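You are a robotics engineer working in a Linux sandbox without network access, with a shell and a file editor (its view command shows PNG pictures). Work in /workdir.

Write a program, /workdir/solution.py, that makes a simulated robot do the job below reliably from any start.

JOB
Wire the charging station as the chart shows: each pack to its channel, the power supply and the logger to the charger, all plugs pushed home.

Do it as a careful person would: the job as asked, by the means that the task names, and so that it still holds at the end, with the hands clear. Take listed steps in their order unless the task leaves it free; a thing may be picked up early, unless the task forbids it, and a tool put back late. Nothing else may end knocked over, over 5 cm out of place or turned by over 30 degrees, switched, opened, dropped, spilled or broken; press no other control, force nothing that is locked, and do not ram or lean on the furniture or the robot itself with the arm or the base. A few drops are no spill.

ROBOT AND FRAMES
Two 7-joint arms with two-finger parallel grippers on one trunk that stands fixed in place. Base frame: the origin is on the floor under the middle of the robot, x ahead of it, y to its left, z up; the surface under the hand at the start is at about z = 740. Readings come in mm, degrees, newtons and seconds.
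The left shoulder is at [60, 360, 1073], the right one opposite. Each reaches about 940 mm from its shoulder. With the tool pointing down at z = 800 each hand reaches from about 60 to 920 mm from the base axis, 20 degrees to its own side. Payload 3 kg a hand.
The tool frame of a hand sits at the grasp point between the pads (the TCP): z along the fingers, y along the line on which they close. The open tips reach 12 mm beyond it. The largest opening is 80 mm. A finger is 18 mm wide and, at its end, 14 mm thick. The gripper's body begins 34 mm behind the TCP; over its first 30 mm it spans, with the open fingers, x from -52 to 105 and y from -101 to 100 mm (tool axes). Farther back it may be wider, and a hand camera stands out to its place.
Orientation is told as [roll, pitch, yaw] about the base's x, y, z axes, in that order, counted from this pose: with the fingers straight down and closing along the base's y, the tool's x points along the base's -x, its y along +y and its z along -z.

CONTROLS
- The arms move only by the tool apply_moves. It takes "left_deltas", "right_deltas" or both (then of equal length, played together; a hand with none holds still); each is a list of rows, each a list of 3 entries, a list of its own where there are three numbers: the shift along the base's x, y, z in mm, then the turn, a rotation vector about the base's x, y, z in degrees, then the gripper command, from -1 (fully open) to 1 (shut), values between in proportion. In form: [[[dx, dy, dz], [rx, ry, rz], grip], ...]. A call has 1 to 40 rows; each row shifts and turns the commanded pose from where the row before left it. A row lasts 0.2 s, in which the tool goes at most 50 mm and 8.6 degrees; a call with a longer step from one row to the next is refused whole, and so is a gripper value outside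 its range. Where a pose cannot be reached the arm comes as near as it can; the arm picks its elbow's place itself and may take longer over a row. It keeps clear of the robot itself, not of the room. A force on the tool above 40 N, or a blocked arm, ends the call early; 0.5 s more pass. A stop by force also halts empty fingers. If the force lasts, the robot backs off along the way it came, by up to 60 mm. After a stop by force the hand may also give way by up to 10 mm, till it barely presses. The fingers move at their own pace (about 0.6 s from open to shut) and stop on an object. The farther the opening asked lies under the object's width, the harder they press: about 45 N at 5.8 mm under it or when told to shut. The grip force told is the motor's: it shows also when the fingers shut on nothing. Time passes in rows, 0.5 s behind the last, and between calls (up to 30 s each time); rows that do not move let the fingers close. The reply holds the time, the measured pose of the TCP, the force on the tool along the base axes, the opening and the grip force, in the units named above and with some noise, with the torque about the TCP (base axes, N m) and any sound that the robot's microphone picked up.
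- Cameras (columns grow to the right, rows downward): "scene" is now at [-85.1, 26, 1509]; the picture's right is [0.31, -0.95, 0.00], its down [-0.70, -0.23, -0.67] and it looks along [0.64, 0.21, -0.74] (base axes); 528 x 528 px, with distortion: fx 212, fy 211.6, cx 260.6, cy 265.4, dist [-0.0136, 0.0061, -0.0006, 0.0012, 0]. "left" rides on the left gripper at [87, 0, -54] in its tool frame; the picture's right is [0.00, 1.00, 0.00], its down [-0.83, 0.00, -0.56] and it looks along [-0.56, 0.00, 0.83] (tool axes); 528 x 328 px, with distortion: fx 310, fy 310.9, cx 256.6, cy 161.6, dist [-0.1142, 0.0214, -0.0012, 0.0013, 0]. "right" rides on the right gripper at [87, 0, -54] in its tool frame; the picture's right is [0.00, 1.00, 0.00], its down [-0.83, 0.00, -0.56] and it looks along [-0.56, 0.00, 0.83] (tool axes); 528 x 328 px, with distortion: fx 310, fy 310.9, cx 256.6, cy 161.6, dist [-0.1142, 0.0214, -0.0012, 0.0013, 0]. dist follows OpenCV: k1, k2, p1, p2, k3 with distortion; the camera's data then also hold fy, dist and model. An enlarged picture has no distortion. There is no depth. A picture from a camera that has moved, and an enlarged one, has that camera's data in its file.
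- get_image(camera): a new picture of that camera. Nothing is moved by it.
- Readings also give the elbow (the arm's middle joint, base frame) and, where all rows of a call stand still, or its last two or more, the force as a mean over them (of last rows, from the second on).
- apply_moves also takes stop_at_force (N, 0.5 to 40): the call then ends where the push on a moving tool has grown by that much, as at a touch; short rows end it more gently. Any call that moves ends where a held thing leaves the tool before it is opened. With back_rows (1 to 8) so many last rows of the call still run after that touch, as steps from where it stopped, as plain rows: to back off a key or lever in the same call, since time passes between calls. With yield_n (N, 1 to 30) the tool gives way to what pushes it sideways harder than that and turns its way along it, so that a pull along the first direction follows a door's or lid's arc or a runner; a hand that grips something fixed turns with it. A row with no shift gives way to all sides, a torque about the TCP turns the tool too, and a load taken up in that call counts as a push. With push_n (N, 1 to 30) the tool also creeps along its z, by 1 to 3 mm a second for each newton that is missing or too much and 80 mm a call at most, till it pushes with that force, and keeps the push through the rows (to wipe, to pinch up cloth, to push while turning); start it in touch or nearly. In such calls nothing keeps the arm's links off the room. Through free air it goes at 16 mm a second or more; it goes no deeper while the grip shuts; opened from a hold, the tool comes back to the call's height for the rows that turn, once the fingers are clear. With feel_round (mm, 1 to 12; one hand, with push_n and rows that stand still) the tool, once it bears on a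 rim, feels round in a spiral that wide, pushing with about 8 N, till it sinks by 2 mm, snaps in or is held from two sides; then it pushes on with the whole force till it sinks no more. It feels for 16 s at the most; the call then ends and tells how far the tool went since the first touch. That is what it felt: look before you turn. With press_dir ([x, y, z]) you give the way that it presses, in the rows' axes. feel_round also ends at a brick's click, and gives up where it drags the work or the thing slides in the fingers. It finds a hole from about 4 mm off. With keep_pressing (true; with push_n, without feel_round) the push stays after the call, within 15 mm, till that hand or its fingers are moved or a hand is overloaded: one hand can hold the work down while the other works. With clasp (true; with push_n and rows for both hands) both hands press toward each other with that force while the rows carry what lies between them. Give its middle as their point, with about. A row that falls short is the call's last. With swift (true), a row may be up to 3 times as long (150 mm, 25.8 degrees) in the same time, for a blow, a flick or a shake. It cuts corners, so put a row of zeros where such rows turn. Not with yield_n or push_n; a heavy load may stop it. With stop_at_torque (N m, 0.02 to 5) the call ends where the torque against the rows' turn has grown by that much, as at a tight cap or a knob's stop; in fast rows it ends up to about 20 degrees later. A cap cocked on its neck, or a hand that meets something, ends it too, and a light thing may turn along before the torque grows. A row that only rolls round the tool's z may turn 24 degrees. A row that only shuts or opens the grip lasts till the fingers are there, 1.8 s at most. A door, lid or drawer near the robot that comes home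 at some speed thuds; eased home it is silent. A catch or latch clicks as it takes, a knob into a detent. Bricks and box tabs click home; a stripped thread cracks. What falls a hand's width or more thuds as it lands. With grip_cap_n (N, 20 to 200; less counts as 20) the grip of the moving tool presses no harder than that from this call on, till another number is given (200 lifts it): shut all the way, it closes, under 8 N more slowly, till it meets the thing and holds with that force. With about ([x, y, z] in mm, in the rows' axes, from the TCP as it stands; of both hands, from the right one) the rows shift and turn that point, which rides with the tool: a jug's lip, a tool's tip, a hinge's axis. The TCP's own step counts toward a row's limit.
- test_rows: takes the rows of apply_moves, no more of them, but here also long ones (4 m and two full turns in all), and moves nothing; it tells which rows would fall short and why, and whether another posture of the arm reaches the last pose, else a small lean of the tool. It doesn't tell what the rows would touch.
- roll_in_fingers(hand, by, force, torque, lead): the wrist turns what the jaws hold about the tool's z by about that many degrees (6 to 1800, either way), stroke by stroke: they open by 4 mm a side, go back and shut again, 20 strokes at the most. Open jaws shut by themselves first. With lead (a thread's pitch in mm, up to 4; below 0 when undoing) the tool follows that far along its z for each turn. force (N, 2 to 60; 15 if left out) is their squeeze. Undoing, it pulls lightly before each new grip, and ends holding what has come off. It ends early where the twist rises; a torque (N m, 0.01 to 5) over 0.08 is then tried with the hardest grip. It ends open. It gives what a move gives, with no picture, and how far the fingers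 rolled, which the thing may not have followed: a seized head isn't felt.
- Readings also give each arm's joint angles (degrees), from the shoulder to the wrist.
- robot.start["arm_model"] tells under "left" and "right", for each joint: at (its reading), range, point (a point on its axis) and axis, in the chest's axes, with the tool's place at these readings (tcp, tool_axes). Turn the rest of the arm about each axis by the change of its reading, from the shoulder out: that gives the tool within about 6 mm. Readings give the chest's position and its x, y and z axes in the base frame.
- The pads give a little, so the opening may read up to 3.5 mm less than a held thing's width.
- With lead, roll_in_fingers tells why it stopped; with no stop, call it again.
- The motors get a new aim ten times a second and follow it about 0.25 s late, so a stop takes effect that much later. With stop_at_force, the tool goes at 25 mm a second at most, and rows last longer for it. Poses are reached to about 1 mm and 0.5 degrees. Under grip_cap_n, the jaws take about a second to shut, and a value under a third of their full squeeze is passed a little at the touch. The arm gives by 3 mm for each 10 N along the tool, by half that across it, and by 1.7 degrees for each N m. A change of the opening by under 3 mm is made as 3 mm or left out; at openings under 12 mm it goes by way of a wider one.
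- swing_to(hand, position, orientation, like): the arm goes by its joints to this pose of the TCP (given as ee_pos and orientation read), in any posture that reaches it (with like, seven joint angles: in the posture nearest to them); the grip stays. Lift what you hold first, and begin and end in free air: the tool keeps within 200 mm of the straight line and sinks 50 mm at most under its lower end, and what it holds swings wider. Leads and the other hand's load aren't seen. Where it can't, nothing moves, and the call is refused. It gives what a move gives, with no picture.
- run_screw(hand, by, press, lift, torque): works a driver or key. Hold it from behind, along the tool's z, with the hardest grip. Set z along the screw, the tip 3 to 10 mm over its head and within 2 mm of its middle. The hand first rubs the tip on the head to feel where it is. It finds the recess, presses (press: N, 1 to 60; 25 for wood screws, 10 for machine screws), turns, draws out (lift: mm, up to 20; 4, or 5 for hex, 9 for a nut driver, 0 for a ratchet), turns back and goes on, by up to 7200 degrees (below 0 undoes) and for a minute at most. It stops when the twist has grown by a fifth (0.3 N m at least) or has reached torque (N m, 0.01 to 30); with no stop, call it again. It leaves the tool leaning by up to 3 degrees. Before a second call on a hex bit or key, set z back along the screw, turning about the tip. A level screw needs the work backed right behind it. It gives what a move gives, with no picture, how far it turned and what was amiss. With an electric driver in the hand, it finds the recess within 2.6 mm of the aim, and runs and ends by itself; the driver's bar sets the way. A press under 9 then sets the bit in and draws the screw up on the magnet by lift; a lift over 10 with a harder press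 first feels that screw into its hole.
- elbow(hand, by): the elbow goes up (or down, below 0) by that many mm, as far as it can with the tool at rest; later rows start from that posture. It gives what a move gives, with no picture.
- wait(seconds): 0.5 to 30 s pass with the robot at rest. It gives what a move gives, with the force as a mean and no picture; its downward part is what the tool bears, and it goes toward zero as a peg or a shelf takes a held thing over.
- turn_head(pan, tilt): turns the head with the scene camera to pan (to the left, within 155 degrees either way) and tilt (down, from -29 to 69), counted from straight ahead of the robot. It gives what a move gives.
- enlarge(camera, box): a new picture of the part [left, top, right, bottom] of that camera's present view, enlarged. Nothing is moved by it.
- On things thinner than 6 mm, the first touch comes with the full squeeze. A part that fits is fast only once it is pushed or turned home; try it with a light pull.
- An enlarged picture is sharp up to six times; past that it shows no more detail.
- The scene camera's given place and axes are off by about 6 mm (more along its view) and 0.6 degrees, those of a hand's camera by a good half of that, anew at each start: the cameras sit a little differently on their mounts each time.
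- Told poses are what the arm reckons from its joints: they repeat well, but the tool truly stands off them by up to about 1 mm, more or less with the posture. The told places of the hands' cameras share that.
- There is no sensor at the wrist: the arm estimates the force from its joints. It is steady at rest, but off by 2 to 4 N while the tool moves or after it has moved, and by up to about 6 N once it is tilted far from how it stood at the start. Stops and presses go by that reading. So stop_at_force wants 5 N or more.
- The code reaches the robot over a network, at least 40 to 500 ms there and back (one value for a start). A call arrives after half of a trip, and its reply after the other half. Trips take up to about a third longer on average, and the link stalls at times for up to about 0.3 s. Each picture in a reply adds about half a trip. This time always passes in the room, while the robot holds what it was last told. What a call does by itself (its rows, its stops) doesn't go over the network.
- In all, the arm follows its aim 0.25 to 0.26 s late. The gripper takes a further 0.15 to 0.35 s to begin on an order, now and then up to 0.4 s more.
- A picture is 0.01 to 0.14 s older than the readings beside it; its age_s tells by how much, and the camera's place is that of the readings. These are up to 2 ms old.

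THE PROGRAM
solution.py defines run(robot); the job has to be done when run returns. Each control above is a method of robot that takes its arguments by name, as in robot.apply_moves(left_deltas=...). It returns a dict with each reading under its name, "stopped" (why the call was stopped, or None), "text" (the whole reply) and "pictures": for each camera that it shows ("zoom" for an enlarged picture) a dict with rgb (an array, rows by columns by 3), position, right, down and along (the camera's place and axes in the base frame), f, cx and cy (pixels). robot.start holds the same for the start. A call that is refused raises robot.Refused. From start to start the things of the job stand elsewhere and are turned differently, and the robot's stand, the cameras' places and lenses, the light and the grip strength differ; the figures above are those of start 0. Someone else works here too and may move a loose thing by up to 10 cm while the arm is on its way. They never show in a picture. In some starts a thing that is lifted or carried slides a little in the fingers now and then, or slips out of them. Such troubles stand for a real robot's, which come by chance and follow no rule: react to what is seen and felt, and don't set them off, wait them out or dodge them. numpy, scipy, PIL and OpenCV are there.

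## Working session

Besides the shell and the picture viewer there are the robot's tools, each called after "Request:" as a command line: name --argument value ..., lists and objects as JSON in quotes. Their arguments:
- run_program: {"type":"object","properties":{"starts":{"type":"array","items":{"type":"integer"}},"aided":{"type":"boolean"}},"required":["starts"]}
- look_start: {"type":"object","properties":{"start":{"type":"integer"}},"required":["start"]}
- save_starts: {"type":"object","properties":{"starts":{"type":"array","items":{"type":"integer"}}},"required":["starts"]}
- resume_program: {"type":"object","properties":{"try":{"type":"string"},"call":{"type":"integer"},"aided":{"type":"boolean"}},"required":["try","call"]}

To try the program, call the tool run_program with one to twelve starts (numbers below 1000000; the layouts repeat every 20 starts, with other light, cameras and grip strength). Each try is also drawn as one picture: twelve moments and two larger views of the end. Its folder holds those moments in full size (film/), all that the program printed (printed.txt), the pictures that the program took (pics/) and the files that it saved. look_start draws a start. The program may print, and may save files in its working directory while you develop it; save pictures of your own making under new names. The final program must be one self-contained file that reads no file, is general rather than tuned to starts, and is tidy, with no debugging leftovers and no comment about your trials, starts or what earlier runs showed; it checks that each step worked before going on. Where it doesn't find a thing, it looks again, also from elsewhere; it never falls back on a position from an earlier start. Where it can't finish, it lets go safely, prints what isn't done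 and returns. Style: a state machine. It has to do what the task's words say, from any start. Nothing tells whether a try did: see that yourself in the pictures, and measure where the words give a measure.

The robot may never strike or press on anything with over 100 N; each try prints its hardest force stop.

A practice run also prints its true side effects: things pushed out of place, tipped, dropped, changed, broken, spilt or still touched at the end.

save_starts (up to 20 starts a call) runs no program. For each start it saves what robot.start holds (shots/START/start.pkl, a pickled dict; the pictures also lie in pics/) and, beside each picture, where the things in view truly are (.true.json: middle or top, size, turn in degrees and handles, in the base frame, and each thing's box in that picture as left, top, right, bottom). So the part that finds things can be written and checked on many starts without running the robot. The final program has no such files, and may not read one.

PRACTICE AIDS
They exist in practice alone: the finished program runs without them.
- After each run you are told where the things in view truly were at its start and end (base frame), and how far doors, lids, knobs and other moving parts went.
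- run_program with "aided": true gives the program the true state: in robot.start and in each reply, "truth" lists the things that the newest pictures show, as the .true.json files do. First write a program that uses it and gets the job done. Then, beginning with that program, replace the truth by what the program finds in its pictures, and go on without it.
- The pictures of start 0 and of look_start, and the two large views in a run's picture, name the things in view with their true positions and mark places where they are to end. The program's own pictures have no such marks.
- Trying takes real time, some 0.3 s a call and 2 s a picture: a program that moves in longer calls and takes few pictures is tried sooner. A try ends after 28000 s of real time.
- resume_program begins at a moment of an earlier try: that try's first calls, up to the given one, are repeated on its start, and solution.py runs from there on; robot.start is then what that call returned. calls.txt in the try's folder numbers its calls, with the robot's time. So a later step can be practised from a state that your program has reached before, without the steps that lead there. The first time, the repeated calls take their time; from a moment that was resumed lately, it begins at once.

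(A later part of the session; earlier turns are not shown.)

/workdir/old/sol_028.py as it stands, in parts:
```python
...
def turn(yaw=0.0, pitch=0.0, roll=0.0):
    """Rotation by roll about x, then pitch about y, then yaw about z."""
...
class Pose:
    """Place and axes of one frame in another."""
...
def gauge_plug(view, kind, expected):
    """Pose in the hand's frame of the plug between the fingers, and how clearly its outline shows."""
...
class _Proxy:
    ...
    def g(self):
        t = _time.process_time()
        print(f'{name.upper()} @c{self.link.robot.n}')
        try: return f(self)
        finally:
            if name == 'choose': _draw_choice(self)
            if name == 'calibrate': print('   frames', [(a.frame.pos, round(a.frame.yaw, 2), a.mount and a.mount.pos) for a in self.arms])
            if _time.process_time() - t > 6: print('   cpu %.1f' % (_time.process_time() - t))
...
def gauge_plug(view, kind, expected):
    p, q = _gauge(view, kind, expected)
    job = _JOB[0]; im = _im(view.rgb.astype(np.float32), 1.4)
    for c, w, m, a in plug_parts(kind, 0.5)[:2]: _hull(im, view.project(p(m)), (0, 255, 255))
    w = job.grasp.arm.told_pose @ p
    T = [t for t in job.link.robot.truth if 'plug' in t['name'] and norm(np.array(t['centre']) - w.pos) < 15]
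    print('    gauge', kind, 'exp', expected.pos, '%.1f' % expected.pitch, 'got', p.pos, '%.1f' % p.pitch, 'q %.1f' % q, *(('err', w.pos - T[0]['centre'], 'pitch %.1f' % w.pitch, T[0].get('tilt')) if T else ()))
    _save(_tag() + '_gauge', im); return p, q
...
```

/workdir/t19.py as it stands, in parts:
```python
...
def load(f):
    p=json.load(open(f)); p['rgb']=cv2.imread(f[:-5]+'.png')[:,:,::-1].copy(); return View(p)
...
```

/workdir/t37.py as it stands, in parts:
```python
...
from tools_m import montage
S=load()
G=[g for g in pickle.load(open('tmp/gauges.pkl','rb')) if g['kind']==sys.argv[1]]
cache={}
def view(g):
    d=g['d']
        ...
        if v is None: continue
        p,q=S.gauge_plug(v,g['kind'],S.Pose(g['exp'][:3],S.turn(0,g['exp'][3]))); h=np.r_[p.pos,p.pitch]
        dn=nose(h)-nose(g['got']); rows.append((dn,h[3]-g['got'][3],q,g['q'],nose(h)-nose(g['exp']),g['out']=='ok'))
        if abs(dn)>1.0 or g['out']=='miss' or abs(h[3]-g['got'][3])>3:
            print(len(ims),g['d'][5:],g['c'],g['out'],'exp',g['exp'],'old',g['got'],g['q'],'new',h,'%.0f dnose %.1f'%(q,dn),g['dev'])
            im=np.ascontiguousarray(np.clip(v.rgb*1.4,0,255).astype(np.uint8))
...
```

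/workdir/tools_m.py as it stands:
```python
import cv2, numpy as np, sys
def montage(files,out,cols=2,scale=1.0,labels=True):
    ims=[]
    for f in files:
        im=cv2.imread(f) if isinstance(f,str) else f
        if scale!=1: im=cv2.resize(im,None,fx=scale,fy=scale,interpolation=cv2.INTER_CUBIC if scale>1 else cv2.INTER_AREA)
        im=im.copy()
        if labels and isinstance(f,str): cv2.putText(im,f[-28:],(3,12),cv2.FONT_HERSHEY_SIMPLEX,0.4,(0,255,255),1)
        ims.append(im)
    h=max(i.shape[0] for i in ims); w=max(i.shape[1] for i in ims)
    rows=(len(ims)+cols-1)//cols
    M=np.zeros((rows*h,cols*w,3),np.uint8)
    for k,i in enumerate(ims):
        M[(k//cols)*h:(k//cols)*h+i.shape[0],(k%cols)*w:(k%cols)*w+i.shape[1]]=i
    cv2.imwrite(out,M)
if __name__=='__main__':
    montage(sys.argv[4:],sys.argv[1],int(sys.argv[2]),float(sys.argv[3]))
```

View /workdir/tmp/m.png

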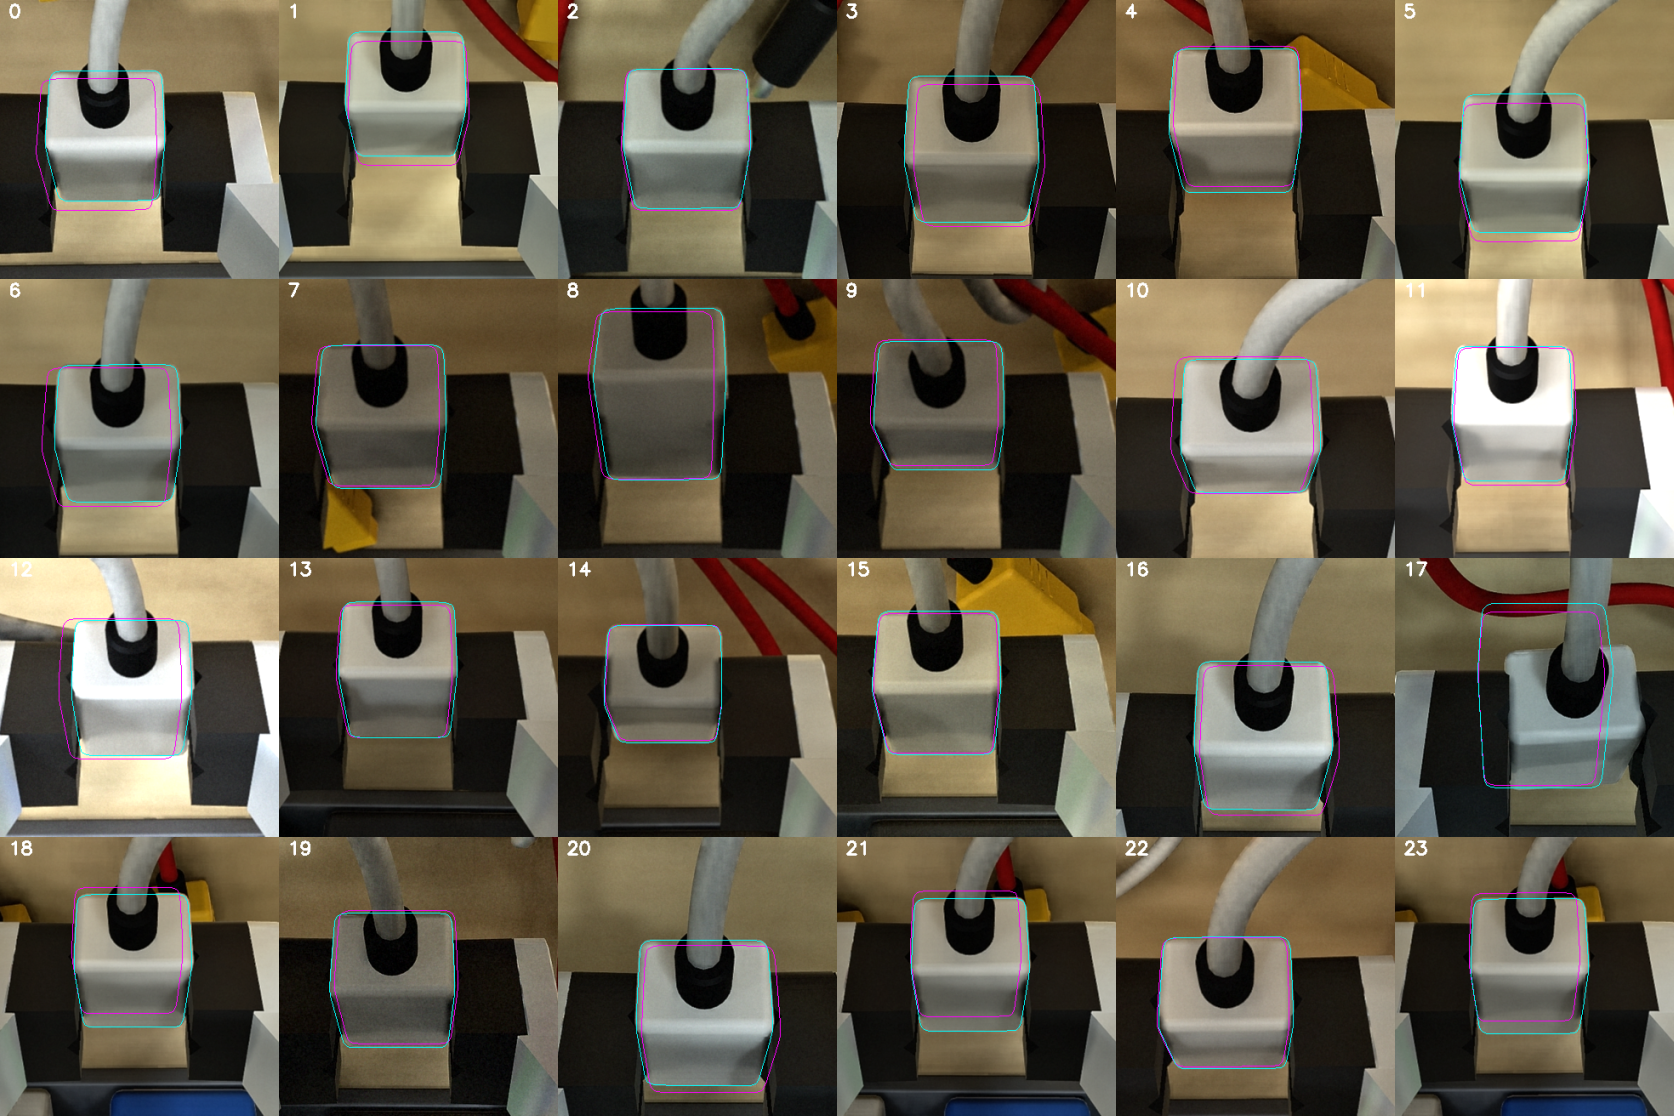

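```bash
cd /workdir && python3 - <<'EOF'
s=open('t37.py').read()
s=s.replace("S=load()\n","S=load()\nimport types\nO=types.ModuleType('O'); exec(compile(open('old/sol_028.py').read().split('# ======================= development')[0],'o','exec'),O.__dict__)\n")
s=s.replace("        p,q=S.gauge_plug(","        p,g['q']=O.gauge_plug(v,g['kind'],S.Pose(g['exp'][:3],S.turn(0,g['exp'][3]))); g['run']=g['got']; g['got']=np.r_[p.pos,p.pitch]\n        p,q=S.gauge_plug(")
s=s.replace("'exp',g['exp'],'old',g['got'],g['q'],","'exp',g['exp'],'run',g['run'],'old',g['got'].round(1),int(g['q']),").replace("'new',h,","'new',h.round(1),")
open('t37.py','w').write(s)
EOF
time python3 t37.py white | cut -c1-220
```

```text
0 016_start56 31 ok exp [  2.9   0.  -14.9  21. ] run [  3.3  -0.1 -14.2  21.2] old [  1.2  -0.5 -14.2  21.2] 73 new [  2.3  -0.5 -15.2  21.5] 68 dnose -1.1 [1.  0.4 0.7]
1 016_start57 128 ok exp [  5.3  -0.  -11.   15. ] run [ 3.3 -0.1 -9.7 15.2] old [ 2.7  0.1 -9.4 14.9] 67 new [  4.3   0.1 -10.7  15.2] 65 dnose -1.5 [-0.1  0.2  0.7]
2 016_start58 46 ok exp [  5.3  -0.  -11.2  15. ] run [  6.9  -0.  -10.6  14.9] old [  5.7  -1.1 -10.8  14.9] 50 new [ 4.  -1.  -9.6 14.9] 66 dnose 1.2 [2.5 0.6 0.2]
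3 016_start58 78 ok exp [  3.1   0.  -14.2  21. ] run [  4.2   0.1 -14.9  16.5] old [  4.1  -0.2 -14.   16.5] 56 new [  2.6  -0.2 -12.9  16.2] 76 dnose 1.2 [ 3.2 -0.4 -0.8]
4 016_start69 244 ok exp [  8.3   0.  -11.5  15. ] run [  7.6  -0.2 -10.6  15.2] old [  7.2   1.2 -11.   15.2] 65 new [  8.8   1.2 -12.1  15.2] 59 dnose -1.1 [1.  0.2 0.5]
5 017_start66 404 ok exp [  5.5  -0.  -10.3  15. ] run [  7.3  -0.5 -11.7  14.6] old [  7.4   0.2 -11.6  14.2] 55 new [  6.    0.3 -10.5  14.2] 70 dnose 1.1 [ 1.9 -0.5 -0.7]
6 017_start66 576 laydown exp [ 9.1  0.  -8.6 15. ] run [  4.9  -1.  -12.7   2.1] old [  4.4  -0.1 -12.4   2.1] 48 new [  1.1   0.3 -10.2   3.9] 64 dnose 1.8 None
7 017_start66 591 ok exp [  5.3   0.  -10.1  15.1] run [  5.8  -0.4 -13.4  21.1] old [  6.3   0.2 -13.1  20.7] 53 new [  4.5   0.3 -11.8  20.7] 70 dnose 1.2 [ 1.5 -0.3 -0.6]
8 017_start70 180 ok exp [  5.4   0.  -10.7  15. ] run [  8.5  -3.5 -11.9  14.5] old [  3.8   2.  -12.4  -4.5] 21 new [  7.4  -4.  -12.6  14.9] 61 dnose -5.6 [ 3.   0.5 -0.1]
9 017_start72 235 ok exp [  4.6   0.  -13.9  15. ] run [  6.1   0.6 -13.5  14.5] old [  5.    0.2 -13.2  14.6] 72 new [  7.3   0.2 -15.   14.9] 57 dnose -1.8 [-0.6  0.4  0.1]
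10 017_start72 270 ok exp [  5.4   0.  -10.6  15. ] run [ 5.5 -0.7 -9.5 14. ] old [ 5.8  0.9 -9.8 14. ] 55 new [  7.3   0.9 -11.1  14.9] 46 dnose -1.6 [-0.8 -0.3  1. ]
11 020_start86 232 ok exp [  5.2   0.  -11.6  15. ] run [ 4.6  0.1 -9.9 14.9] old [ 3.3 -0.7 -9.8 15. ] 66 new [  4.8  -0.7 -10.8  15.1] 65 dnose -1.1 [0.2 0.3 0.9]
12 020_start86 1284 laydown exp [  5.6   0.  -10.1  15. ] run [  5.6  -0.2 -11.9  -0.9] old [  6.4  -0.6 -11.6  -1.3] 16 new [ 0.3  0.2 -8.4 -1.3] 20 dnose 3.2 None
13 023_start86 196 ok exp [  5.4   0.  -10.8  15. ] run [  5.3   0.1 -10.5  14.6] old [  4.4  -0.8 -10.8  14.2] 69 new [  5.6  -0.7 -11.7  14.9] 67 dnose -1.0 [-0.8  0.2  0.5]
14 026_start107 174 ok exp [  8.4   0.  -11.3  15. ] run [  7.2  -0.2 -15.   19.6] old [  7.5   0.6 -14.5  19.6] 71 new [  8.8   0.6 -15.5  20.2] 76 dnose -1.2 [-0.5 -0.4  0.1]
15 026_start84 89 ok exp [  5.4   0.  -10.7  15. ] run [  4.8   0.4 -10.   14.2] old [ 5.  -1.1 -9.9 14. ] 66 new [  6.6  -1.2 -11.1  14.3] 57 dnose -1.3 [-0.7  0.7  0.1]
16 026_start88 260 ok exp [  8.3   0.  -11.4  15. ] run [  9.2   0.  -12.4  14.9] old [  8.2   0.7 -12.6  14.9] 54 new [  6.9   0.9 -11.6  14.9] 71 dnose 1.0 [ 2.4  0.4 -0.7]
17 026_start88 279 ok exp [  5.4   0.  -10.8  15. ] run [  5.1   0.1 -11.2  18.2] old [  4.1  -0.7 -11.   17.9] 44 new [  2.7  -0.8 -10.   17.9] 70 dnose 1.0 [ 1.7 -0.2 -0.3]
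18 026_start89 220 ok exp [  4.6   0.  -13.8  15. ] run [  2.7   0.3 -12.7  14.6] old [  0.9   0.4 -12.6  14.6] 66 new [  3.1   0.4 -14.4  14.9] 70 dnose -1.9 [0.4 1.1 1.8]
19 027_start107 174 ok exp [  7.    0.  -12.4  21. ] run [  7.3   0.1 -12.   21. ] old [  6.5   0.6 -11.6  20.6] 69 new [  8.    0.6 -12.7  21.2] 72 dnose -1.3 [0.4 0.3 0.5]
20 027_start47 158 ok exp [  7.    0.  -12.4  21. ] run [  7.8  -0.2 -12.1  21. ] old [  7.7   0.3 -12.   20.6] 46 new [  6.2   0.4 -10.8  20.2] 65 dnose 1.2 [ 1.4 -0.5 -0.2]
21 027_start89 260 ok exp [  8.2   0.  -11.9  15. ] run [  6.6  -0.5 -10.5  15. ] old [  5.    0.3 -10.6  14.6] 62 new [  7.2   0.2 -12.4  14.9] 64 dnose -1.8 [-0.4  0.3  0.7]
22 028_start102 154 ok exp [  5.3   0.  -11.   15. ] run [  6.8   0.2 -11.4  15.1] old [  6.1  -0.1 -11.3  15.2] 46 new [  4.3  -0.1 -10.   14.9] 72 dnose 1.5 [ 2.6 -0.6  0.1]
23 028_start102 186 ok exp [  5.5  -0.  -10.4  15. ] run [  7.1  -0.5 -11.   13.5] old [  6.7   0.9 -11.7  13.1] 16 new [  4.7   1.3 -10.2  13.6] 67 dnose 1.4 [ 3.1  0.2 -0.4]
24 028_start109 220 ok exp [  9.    0.  -13.5   9.1] run [  8.6   0.1 -20.   19.8] old [  8.1   1.2 -20.4  19.5] 64 new [ 10.7   1.1 -22.6  20. ] 73 dnose -2.4 [-1.2  0.6  0.6]
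25 028_start115 231 ok exp [  5.3  -0.  -11.1  15. ] run [  5.8   0.  -13.   14.2] old [  5.4   0.2 -12.8  13.9] 60 new [  3.4   0.3 -11.2  13.9] 74 dnose 1.6 [ 2.3 -0.5 -0.6]
26 028_start98 73 miss exp [  5.5   0.  -10.4  15. ] run [ 4.5  0.  -7.2  8.9] old [ 2.7  0.9 -7.2  8.5] 51 new [  4.8   0.8 -11.   14.9] 48 dnose -5.6 [-1.7  0.   4.9]
27 028_start98 80 miss exp [ 4.5  0.  -7.2  8.9] run [ 4.4 -0.1 -6.5  7.1] old [ 2.6  1.  -6.7  7.2] 54 new [  4.4   1.  -10.9  14.9] 49 dnose -6.3 [-2.3 -0.3  6.3]
28 028_start98 117 laydown exp [  5.4   0.  -10.7  15. ] run [ 2.4  0.4 -6.1 15.2] old [ 0.8  1.  -6.  14.9] 56 new [ 1.6  1.  -9.  20.9] 50 dnose -4.5 None
29 028_start98 133 laydown exp [  5.4   0.  -10.7  15. ] run [ 2.1  0.  -5.2 15.5] old [ 0.4  0.9 -5.8 15.9] 57 new [ 1.1  0.8 -8.2 21.2] 52 dnose -3.9 None
30 028_start98 284 ok exp [  4.7   0.  -13.3  15. ] run [  3.4   0.3 -12.4  15.6] old [  2.    1.  -13.   15.2] 58 new [  3.7   0.9 -14.3  14.9] 53 dnose -1.2 [0.8 0.3 0.4]
165 ok: change of nose [-2.11 -0.92  0.    0.79  1.41] pitch [-0.38 -0.37  0.    0.38  0.74] q [46.26 52.68 59.79 69.25] old q [16.89 32.38 54.14 66.97] vs expected [-6.52 -3.13 -0.02  1.44  5.25]
real	2m31.939s
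user	2m6.250s
sys	0m25.205s
```

View /workdir/tmp/m.png

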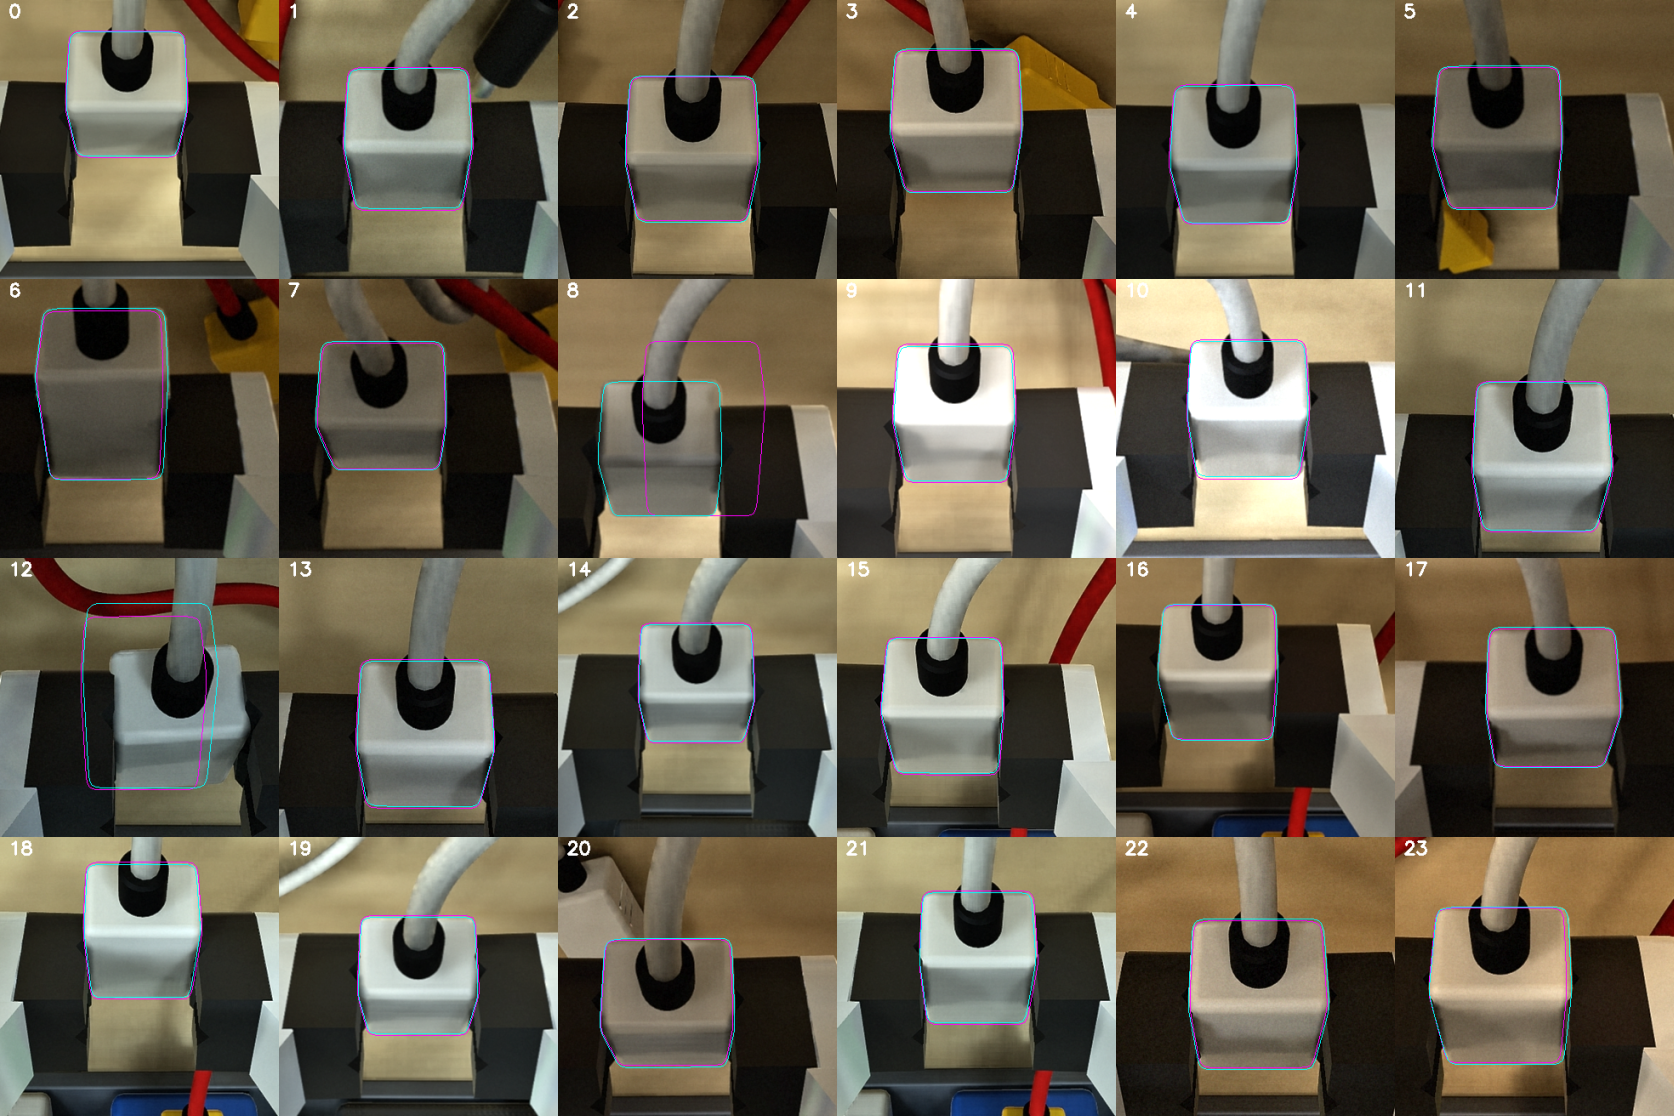

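```bash
cd /workdir && cat build.sh && ./build.sh dev && wc -l solution.py src/* && python -c "import ast;ast.parse(open('solution.py').read())"
```

```text
#!/bin/bash
# build.sh dev|final [extra]
cd /workdir
if [ "$1" = final ]; then cat src/*.py > solution.py; else cat src/*.py footer.py $2 > solution.py; fi
python3 -c "import ast;ast.parse(open('solution.py').read())" && wc -l solution.py
2196 solution.py
  2196 solution.py
   210 src/a_geometry.py
   148 src/b_station.py
   304 src/c_leads.py
   308 src/d_model.py
   457 src/e_plan.py
   135 src/f_robot.py
   517 src/g_job.py
  4275 total
```

```bash
cd /workdir && cat src/g_job.py
```

```text
# --------------------------------------------------------------------------
# The job
# --------------------------------------------------------------------------
class State(enum.Enum):
    FIND_STATION = enum.auto()
    READ_CHART = enum.auto()
    SURVEY = enum.auto()
    CHOOSE = enum.auto()
    CALIBRATE = enum.auto()
    APPROACH = enum.auto()
    TAKE = enum.auto()
    GAUGE = enum.auto()
    INSERT = enum.auto()
    RELEASE = enum.auto()
    LAY_DOWN = enum.auto()
    PINCH = enum.auto()
    PULL = enum.auto()
    DRAG = enum.auto()
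    PRESS = enum.auto()
    UNPLUG = enum.auto()
    RECOVER = enum.auto()
    FINISH = enum.auto()
    DONE = enum.auto()


class Job:
    """The state machine: each state has a method of its name that returns the next state."""
    MOST_STEPS = 900
    TABLE_MAP = ((-380, 20), (-480, 450), 1.0)
    HEAD_POSES = ((20, 45), (-15, 45), (55, 45), (20, 25), (-50, 45), (20, 62))

    def __init__(self, robot):
        self.link = Link(robot)
        self.arms = [Arm(self.link, side) for side in PARKING]
        self.frame = self.mount = self.scene = self.pack_colours = self.table = self.grasp = None
        self.partner = {}       # for each socket, the one that it is to be joined to
        self.plugs = [Plug(kind) for kind in sorted(SOCKET_KIND, reverse=True)]
        for first, second in zip(self.plugs[::2], self.plugs[1::2]):
            join(first, second)
        self.head_poses = iter(self.HEAD_POSES)
        self.pops = 0           # plugs heard to come out and not yet found
        self.fruitless_looks = 0
        self.setbacks_in_a_row = 0

    def run(self):
        state = State.FIND_STATION
        for step in itertools.count():
            if state is State.DONE:
                return
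            if step > self.MOST_STEPS and state is State.CHOOSE or self.setbacks_in_a_row > 2 * MOST_TRIES:
                state = State.FINISH
            try:
                state = getattr(self, state.name.lower())()
            except Setback as setback:
                print(f'{state.name}: {setback}')
                self.setbacks_in_a_row += 1
                state = State.RECOVER

    # ---- getting to know the place ----

    def find_station(self):
        for arm in self.arms:
            arm.park()
        self.scene = self.link.picture('scene')
        frame, scores = search_station(self.scene, grid(range(400, 1050, 14), range(-600, 700, 14), range(-12, 13, 4)), [(3, 3, 0.8)])
        if scores.max(1).min() > 0.25:
            self.frame, self.mount = frame, None
            views = self.scene_tiles()
            for view in views:
                frame, _ = search_station(view, np.r_[frame.pos[:2], frame.yaw] + grid(*[range(-30, 31, 3)] * 2, [0]), [])
            self.frame, self.mount, sightings = fit_station(views, frame, HEAD_MOUNT_SPREAD)
            self.pack_colours = read_packs([view.seen_from(self.frame, self.mount) for view in views])
            if len({k for _, k, _ in sightings}) >= 8 and self.pack_colours:
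                for arm in self.arms:
                    arm.frame = self.frame
                return State.READ_CHART
        return self.look_elsewhere('the station')

    def read_chart(self):
        """Take the wiring from the chart, once two pictures of it agree."""
        scene = self.scene.seen_from(self.frame, self.mount)
        readings = []
        for radius in (270, 310, 240, 350):
            view = self.link.picture('scene', scene.box_round(np.mean(CHART_CORNERS, 0), radius))
            colours = read_chart(view.seen_from(self.frame, self.mount))
            readings.append(colours)
            if colours and readings.count(colours) == 2:
                packs = [PACKS[self.pack_colours.index(colour)] for colour in colours]
                for device, port in [*zip(packs, CHANNELS), (SUPPLY, DC_IN), (LOGGER, LOG)]:
                    self.partner.update({device: port, port: device})
                print('The chart gives channels 1 to 4 to:', ', '.join(colours))
                return State.CALIBRATE
        return self.look_elsewhere('the chart')

    def look_elsewhere(self, missing):
        pan, tilt = next(self.head_poses, (None, None))
        if pan is None:
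            print(f'Could not make out {missing}.')
            return State.FINISH
        self.link.call('turn_head', pan=pan, tilt=tilt)
        return State.FIND_STATION

    def scene_tiles(self):
        scene = self.scene.seen_from(self.frame, self.mount)
        return [self.link.picture('scene', scene.box_round(np.array([-150.0, y, 0]), 255)) for y in (200, -200)]

    def sight_pads(self, arm, outward):
        """The corners of a hand's pads in its own camera, at several openings and over changing ground."""
        sightings = []
        for n, (y, opening) in enumerate(zip((230, 205, 180, 140, 110, 270, 300, 330), itertools.cycle((64, 20, 42)))):
            arm.opening = opening
            arm.move(Pose([-200, outward * y, 75], turn()))
            width = arm.grip(opening)
            view = self.link.picture(arm.side, [84, 216, 444, 328])
            corners = [find_pad(view.seen_from(arm.told_pose), side, width) for side in (-1, 1)]
            sightings += [(view, arm.told_pose, *corner) for corner in corners if corner]
            pads = agreeing_pads(sightings)
            if pads and n >= 2:
                return pads
        raise Setback('the finger pads were not found')

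    def calibrate(self):
        """Find where the hand's camera sits, from its own finger pads, and where the sockets are for this arm."""
        arm = self.grasp.arm if self.grasp else next(arm for arm in self.arms if arm.mount is None)
        outward = 1 if arm.side == 'left' else -1
        pads = self.sight_pads(arm, outward)
        frame, mount, _ = fit_station([], arm.frame, HAND_MOUNT_SPREAD, pads)
        arm.opening = 80
        views = []
        for x, y, z in ((-70, 195, 100), (-42, 250, 82), (-42, 90, 82), (-42, -70, 82), (-42, -230, 82)):
            pose = Pose([x, outward * y, z], turn(0, -TILT))
            if arm.reach(pose) < 5:
                break
            arm.move(pose)
            views.append(self.link.picture(arm.side))
            if len(views) == 1:
                around = np.r_[frame.pos[:2], frame.yaw] + grid(range(-45, 46, 3), range(-45, 46, 3), [0])
                arm.frame, _ = search_station(views[0].seen_from(BASE, mount), around, [(0.75, 0.75, 0)])
        frame, mount, sightings = fit_station(views, arm.frame, HAND_MOUNT_SPREAD, pads)
        if len(sightings) < 2 * len(views) + 1 or norm(frame.pos - self.frame.pos) > 50:
            arm.frame = self.frame
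            raise Setback('the sockets were not found')
        arm.frame, arm.mount = frame, mount
        if self.grasp:
            return State.APPROACH
        arm.park()
        return State.SURVEY if all(arm.mount for arm in self.arms) else State.CALIBRATE

    # ---- deciding ----

    def survey(self):
        """Look the table over: with the head's camera, or from a hand if that showed nothing to do."""
        for arm in self.arms:
            arm.park()
        viewpoint = self.fruitless_looks % 4
        if viewpoint < 2:
            self.table = TableMap([view.seen_from(self.frame, self.mount) for view in self.scene_tiles()], *self.TABLE_MAP)
        else:
            arm = self.arms[viewpoint - 2]
            arm.move(Pose([-220, 130 if arm.side == 'left' else -130, 300], turn(0, 10)))
            self.table = TableMap([arm.look()], *self.TABLE_MAP, bulky=self.table.bulky)
            arm.park()
        for plug in self.plugs:
            if plug.socket is not None and not plug.firm and len(plug.tries) >= MOST_PRESSES:
                self.count_as_loose(plug)
        for kind in PLUG_SIZE:
            match_plugs(self.table, [plug for plug in self.plugs if plug.kind == kind])
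        sort_layers(self.table, self.plugs)
        raise_cords(self.table, self.plugs)
        pops = self.link.heard('pop')
        self.pops += pops
        for plug in self.plugs:
            plug.firm = plug.socket is not None and (not self.pops or plug.firm and not pops)
        return State.CHOOSE

    def choose(self):
        """Pick the next plug: one that may have come out, a misplaced one, a loose one, or one to press once more."""
        seated = [plug for plug in self.plugs if plug.socket is not None]
        doubtful = [plug for plug in seated if not plug.firm]
        wrong = misplaced(self.plugs, self.partner)
        unpressed = [plug for plug in seated if not plug.pressed and len(plug.tries) < MOST_PRESSES]
        if doubtful:
            self.grasp = self.seated_grasp(max(doubtful, key=lambda plug: plug.doubt), Way.PRESS)
        elif wrong:
            self.grasp = self.seated_grasp(min(wrong, key=lambda plug: len(plug.tries) - (plug.socket in CHANNELS)), Way.UNPLUG)
        elif len(seated) < len(self.plugs):
            self.pops = 0
            self.grasp = self.make_room(seated) or plan_next(self.table, self.plugs, self.partner, self.arms)
        elif unpressed:
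            self.grasp = self.seated_grasp(max(unpressed, key=lambda plug: plug.socket), Way.PRESS)
        else:
            return State.FINISH
        if self.grasp is None:
            self.fruitless_looks += 1
            return State.SURVEY if self.fruitless_looks < 5 else State.FINISH
        self.fruitless_looks = 0
        self.grasp.plug.tries.append(self.grasp)
        for arm in self.arms:
            if arm is not self.grasp.arm:
                arm.park()
        return State.APPROACH if self.grasp.arm.mount else State.CALIBRATE

    def make_room(self, seated):
        """For a plug that resists all tries, take out the seated plug that is most in its way."""
        for plug in self.plugs:
            if plug.socket is None and plug.pose and (len(plug.tries) >= PATIENCE or self.fruitless_looks > 3):
                gaps = {other: gap_to(np.vstack([other.pose.pos, other.cord[:40]]), plug) for other in seated}
                if gaps and min(gaps.values()) < 35:
                    nearest = min(gaps, key=gaps.get)
                    plug.tries, plug.made_room_for, nearest.made_room_for = [], None, plug
                    return self.seated_grasp(nearest, Way.UNPLUG)
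        return None

    def count_as_loose(self, plug):
        self.pops = max(self.pops + self.link.heard('pop') - 1, 0)
        plug.socket, plug.firm, plug.handled, plug.tries = None, False, True, []

    def seated_grasp(self, plug, way):
        pose = plug.pose @ Pose([-11, 0, 6], turn(0, -TILT))
        neighbour = np.sort(abs(SOCKET_Y - SOCKET_Y[plug.socket]))[1]
        grasp = Grasp(plug, way, 0, pose, min(neighbour - FINGER, PLUG_SIZE[plug.kind][3] + 18))
        grasp.arm = max(self.arms, key=lambda arm: min(arm.reach(pose), 40) + (not arm.parked))
        return grasp

    # ---- taking a plug ----

    def approach(self):
        """Hover over the plug and see, from two sides, how it lies now."""
        grasp, arm, plug = self.grasp, self.grasp.arm, self.grasp.plug
        arm.opening = grasp.opening
        hover = grasp.pose.shifted([0, 0, HOVER_Z - grasp.pose.pos[2]])
        if plug.socket is not None:
            arm.move(arm.above(HOVER_Z), hover)
            return State.PRESS if grasp.way is Way.PRESS else State.UNPLUG
        x, y, _ = grasp.pose.pos
        area = (x - 65, x + 65), (y - 65, y + 65), 0.4
        maps = []
        if grasp.way is not Way.PULL:
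            asides = [Pose(hover.pos + [0, 0, 10], turn(grasp.pose.yaw + angle, -8)) for angle in (-42, 42)]
            aside = max(asides, key=lambda pose: min(arm.reach(pose), 20) - 0.1 * abs(pose.yaw))
            arm.play(arm.rows([arm.within_reach(aside)], 45))
            maps.append(TableMap([arm.look()], *area))
        arm.move(arm.above(HOVER_Z), hover)
        maps.append(TableMap([arm.look()], *area))
        if grasp.way is Way.PULL:
            shift = maps[0].centre_on_cord(plug.kind, grasp.pose.shifted(-grasp.across * grasp.pose.axes[:, 1]))
            if shift is None:
                raise Setback(f'the cord of the {plug.kind} plug is not where it was')
            grasp.pose = grasp.pose.shifted(shift)
            return State.PINCH
        pose = locate_plug(maps, plug.kind, plug.pose, self.table.camera.pos - plug.pose.pos)
        if pose is None:
            raise Setback(f'the {plug.kind} plug is not where it was')
        grasp.follow(pose)
        return State.DRAG if grasp.way is Way.DRAG else State.TAKE

    def part_cords(self, level):
        """Come down to a level beside the grasp with shut fingers, and push the raised cords out of the way."""
        grasp, arm = self.grasp, self.grasp.arm
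        low = with_tips_at(grasp.pose, level)
        entry = low.shifted(grasp.entry)
        arm.grip(0)
        if arm.feel(entry.shifted([0, 0, HOVER_Z - 10 - low.pos[2]]), entry, entry, low, force=8):
            raise Setback('the fingers did not get down between the cords')
        arm.grip(grasp.opening)

    def check_down(self):
        """Note that a lead was touched, and make sure that the fingers got down to it."""
        grasp, plug = self.grasp, self.grasp.plug
        for other in self.plugs:
            other.pressed = False
        plug.handled = plug.mate.handled = True
        if grasp.arm.pose.pos[2] > grasp.pose.pos[2] + 5:
            raise Setback(f'something is in the way of the {plug.kind} plug')

    def shut_on(self, least, most):
        """Shut the fingers, and make sure that they hold one thing of such a width."""
        self.check_down()
        if not least < self.grasp.arm.grip(0) < most + 1.2:
            raise Setback(f'the fingers did not get a clean hold of the {self.grasp.plug.kind} lead')

    def take(self):
        grasp, arm, plug = self.grasp, self.grasp.arm, self.grasp.plug
        if grasp.entry is not None:
            self.part_cords(plug.sweep_z)
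        over = grasp.pose.shifted([0, 0, min(arm.pose.pos[2] - grasp.pose.pos[2], 45)])
        if arm.feel(over, *(grasp.pose.shifted([0, 0, z]) for z in (4, 3, 2, 1, 0)), force=8):
            arm.play(arm.rows([arm.pose.shifted([0, 0, 0.8])], 1))
        grasp.hold = grasp.hold.shifted((grasp.pose.pos - arm.pose.pos)[2] * grasp.pose.axes[2])
        self.shut_on(4.5 if grasp.crowded else 1, PLUG_SIZE[plug.kind][3])
        if grasp.slide is not None:
            self.draw(arm.pose.shifted(grasp.slide + [0, 0, 4]))
        return State.GAUGE if grasp.way is Way.PLUG_IN and self.holds_squarely() else State.LAY_DOWN

    def draw(self, end):
        """Draw what the hand holds along the table, gently; ease off where a cord of a seated plug comes taut."""
        arm = self.grasp.arm
        arm.play(arm.rows([arm.pose.shifted([0, 0, 3])], 2))
        start = arm.above(end.pos[2])
        if arm.feel(start, end, force=6, step=1.6):
            back = start.pos - arm.pose.pos
            arm.play(arm.rows([arm.pose.shifted(back * 18 / max(norm(back), 18))], 5))

    def check_hold(self):
        if self.grasp.arm.reading('width') < 1:
            raise Setback(f'the {self.grasp.plug.kind} plug slipped out')

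    def holds_squarely(self):
        return -2.6 < self.grasp.arm.reading('width') - PLUG_SIZE[self.grasp.plug.kind][3] < 0.6

    def carry(self, pose):
        """Lift the plug, clear of the station, and bring the hand to a pose; along the sockets if a cord may be caught."""
        arm = self.grasp.arm
        lifted = arm.above(CARRY_Z)
        path = [arm.above(CARRY_Z - 20), lifted.shifted([min(SLACK_X - lifted.pos[0], 0), 0, 0])]
        if self.grasp.crowded:
            self.grasp.crowded = False
            detour = [Pose([SLACK_X - 10, y, HOVER_Z], turn(pose.yaw)) for y in (lifted.pos[1], pose.pos[1])]
            path += [point for point in detour if arm.reach(point) > 0]
        arm.move(*path, pose, step=22)
        self.check_hold()

    # ---- plugging it in ----

    def gauge(self):
        """See how the plug sits in the fingers. Black and white show best against the bare table."""
        grasp, arm, plug = self.grasp, self.grasp.arm, self.grasp.plug
        if plug.kind == 'yellow':
            self.carry(Pose([SLACK_X, SOCKET_Y[plug.goal], CARRY_Z], turn(0, -grasp.hold.pitch)))
        else:
            self.carry(Pose([-125, np.clip(SOCKET_Y[plug.goal], -240, 240), CARRY_Z], turn()))
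        view = self.link.picture(arm.side, [185, 208, 335, 328]).seen_from(arm.told_pose, arm.mount)
        grasp.hold, outline = gauge_plug(view, plug.kind, grasp.hold)
        finger_gap = PLUG_SIZE[plug.kind][1] - grasp.hold.inverse()([9, 0, -FINGER_TIP])[0]
        fit = (outline > LEAST_OUTLINE[plug.kind] and self.holds_squarely() and finger_gap > 1
               and 4 < grasp.hold.pitch < 35 and arm.reach(self.seat_pose()) > 0)
        return State.INSERT if fit else State.LAY_DOWN

    def seat_pose(self):
        """The hand's pose when the plug that it holds is home."""
        hold, plug = self.grasp.hold, self.grasp.plug
        tilt = np.clip(hold.pitch, 10, 30)
        seat = seated_pose(plug.goal)
        nose = [PLUG_SIZE[plug.kind][2] - 2, 0, 0]
        return Pose(seat(nose) - turn(0, -tilt) @ hold(nose), turn(0, -tilt))

    def insert(self):
        arm, plug = self.grasp.arm, self.grasp.plug
        seat = self.seat_pose()
        _, shoulder, tip, _ = PLUG_SIZE[plug.kind]
        before = seat.shifted([shoulder - tip - 5, 0, 0])
        arm.move(before.shifted([-20, 0, 16]), before.shifted([-8, 0, 0]), before, step=14)
        self.check_hold()
        if self.push_home(seat):
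            return State.RELEASE
        arm.move(arm.pose.shifted([-18, 0, 0]), step=4)
        self.grasp.misses += 1
        return State.GAUGE if self.grasp.misses < 2 else State.LAY_DOWN

    def push_home(self, seat):
        """Push straight; if the plug bears on the rim, feel for the hole. True once it has snapped in."""
        arm = self.grasp.arm
        self.link.heard('snap')
        arm.feel(seat.shifted([-6, 0, 0]), seat.shifted([20, 0, 0]), force=24, step=1.3)
        if self.link.heard('snap'):
            return True
        self.check_hold()
        if arm.pose.pos[0] < seat.pos[0] - 4.5:
            arm.play(arm.rows([], 1) * 10, push_n=28, press_dir=arm.frame.axes[:, 0].tolist(), feel_round=4)
            if self.link.heard('snap'):
                return True
        self.check_hold()
        if arm.pose.pos[0] > seat.pos[0] - 6:
            arm.feel(arm.pose.shifted([30, 0, 0]), force=32, step=1.0)
        return self.link.heard('snap')

    def release(self):
        arm, plug = self.grasp.arm, self.grasp.plug
        arm.grip(PLUG_SIZE[plug.kind][3] + 8)
        plug.socket, plug.pose, plug.tries = plug.goal, seated_pose(plug.goal), []
        only_pressed, plug.firm, plug.pressed = plug.firm, True, True
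        self.setbacks_in_a_row = 0
        arm.move(arm.pose.shifted([-2, 0, 25]), arm.above(HOVER_Z).shifted([-4, 0, 0]))
        return State.CHOOSE if only_pressed and not all(other.pressed for other in self.plugs) else State.SURVEY

    def straddle(self):
        """Lower the open fingers round a seated plug. It may sit askew, so that a finger lands on it."""
        grasp, arm = self.grasp, self.grasp.arm
        for across in (0, 3, -3, 8, -8):
            pose = grasp.pose.shifted([0, across, 0])
            arm.move(pose.shifted([0, 0, 19]), step=12)
            arm.feel(pose, force=6, step=2.5)
            if arm.pose.pos[2] < pose.pos[2] + 2:
                if across:
                    arm.feel(grasp.pose, force=8, step=2)
                return
            arm.move(arm.above(pose.pos[2] + 19), step=12)
        raise Setback(f'the fingers did not get round the seated {grasp.plug.kind} plug')

    def press(self):
        """Push a plug home once more. One that may have come out has to snap in to be trusted."""
        arm, plug = self.grasp.arm, self.grasp.plug
        self.straddle()
        arm.grip(0)
        if self.holds_squarely():
            self.link.heard('snap')
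            arm.feel(arm.pose.shifted([24, 0, 0]), force=20, step=1.5)
            if plug.firm or self.link.heard('snap'):
                self.pops = max(self.pops - (not plug.firm), 0)
                return State.RELEASE
            self.pops += self.link.heard('pop')
            seat = arm.pose
            arm.move(seat.shifted([-8, 0, 0]), step=2)
            was_home = self.link.heard('pop')
            if was_home and self.push_home(seat):
                return State.RELEASE
            self.pops += was_home
        elif arm.reading('width') > 6:
            raise Setback(f'the fingers did not get a clean hold of a {plug.kind} plug')
        self.count_as_loose(plug)
        if not self.holds_squarely():
            raise Setback(f'a {plug.kind} plug has come out')
        return State.GAUGE

    def unplug(self):
        arm, plug = self.grasp.arm, self.grasp.plug
        self.straddle()
        self.shut_on(4.5, PLUG_SIZE[plug.kind][3])
        self.pops += self.link.heard('pop')
        arm.move(arm.pose.shifted([-22, 0, 0]), step=2)
        self.link.heard('pop')
        plug.socket, plug.firm = None, False
        return State.LAY_DOWN

    # ---- making a plug easier to take ----

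    def lay_down(self):
        """Lay the plug down in the open. One that is held on its side is tipped out of the fingers, to roll over."""
        grasp, arm, plug = self.grasp, self.grasp.arm, self.grasp.plug
        if grasp.end is None:
            plug.pose = arm.pose @ grasp.hold
            _, spot = find_spot(Obstacles(self.table, self.plugs, plug), plug, arm, self.arms)
            grasp.end = Pose(spot, np.eye(3)) @ grasp.hold.inverse()
        end = Pose(grasp.end.pos, turn(grasp.end.yaw, np.clip(grasp.end.pitch, -24, 10)))
        end = end.shifted([0, 0, max(tip_drop(end.pitch) - end.pos[2], 0) + 1.5])
        self.carry(end.shifted([0, 0, CARRY_Z - end.pos[2]]))
        width = arm.reading('width')
        if plug.kind != 'black' and abs(width - PLUG_HEIGHT) < 1.6:
            arm.feel(Pose([*end.pos[:2], 42], turn(end.yaw, 0, 30 * (-1) ** len(plug.tries))), force=8)
            arm.grip(width + 24)
        else:
            arm.feel(end, force=8)
            arm.grip(width + 10)
        plug.pose = Pose([*end(grasp.hold.pos)[:2], PLUG_HEIGHT / 2], turn((end @ grasp.hold).yaw))
        return State.SURVEY

    def pinch(self):
        """Take the cord behind a plug."""
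        grasp, arm = self.grasp, self.grasp.arm
        low = grasp.pose.shifted([0, 0, 5])
        if grasp.entry is not None:
            self.part_cords(SWEEP_Z)
        arm.feel(low.shifted([0, 0, min(arm.pose.pos[2] - low.pos[2], 40)]), low, force=8)
        arm.feel(grasp.pose.shifted([0, 0, -5]), force=6, step=1)
        self.shut_on(1, 4 * CORD_RADIUS)
        return State.PULL

    def pull(self):
        grasp, arm, plug = self.grasp, self.grasp.arm, self.grasp.plug
        self.draw(grasp.end.shifted([0, 0, 8]))
        plug.pose = plug.pose.shifted((arm.pose.pos - grasp.pose.pos) * [1, 1, 0])
        arm.grip(32)
        return State.SURVEY

    def drag(self):
        grasp, arm, plug = self.grasp, self.grasp.arm, self.grasp.plug
        if grasp.entry is not None:
            self.part_cords(plug.sweep_z)
        else:
            arm.feel(grasp.pose.shifted([0, 0, 5]), force=8)
        arm.feel(grasp.pose.shifted([0, 0, -8]), force=6, step=1)
        self.check_down()
        start = arm.pose
        arm.play(arm.rows([start.shifted(grasp.slide)], 2.5), push_n=7, press_dir=[0, 0, -1])
        plug.pose = plug.pose.shifted((arm.pose.pos - start.pos) * [0.8, 0.8, 0])
        return State.SURVEY

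    # ---- trouble, and the end ----

    def let_go(self):
        """Set down whatever a hand holds, open it and bring both hands clear."""
        for arm in self.arms:
            if arm.opening == 0 and arm.reading('width') > 1 and arm.pose.pos[2] > 25:
                back = arm.pose.shifted([min(-60 - arm.pose.pos[0], 0), 0, 0])
                arm.feel(back, force=15)
                arm.feel(arm.pose.shifted([0, 0, 19 - arm.pose.pos[2]]), force=8)
            if arm.opening == 0:
                arm.grip(max(arm.reading('width') + 10, 24))
            arm.park()

    def recover(self):
        self.let_go()
        return State.SURVEY if self.partner else State.FIND_STATION

    def finish(self):
        try:
            self.let_go()
        except Setback as setback:
            print(f'The hands could not be parked: {setback}')
        home = {plug.socket for plug in set(self.plugs) - set(misplaced(self.plugs, self.partner)) if plug.firm}
        empty = [SOCKET_NAMES[k] for k in range(len(SOCKET_Y)) if k not in home]
        print('Not done: the right plug is not home in ' + ', '.join(empty) if empty else 'All twelve plugs are home.')
        return State.DONE


def run(robot):
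    Job(robot).run()
```

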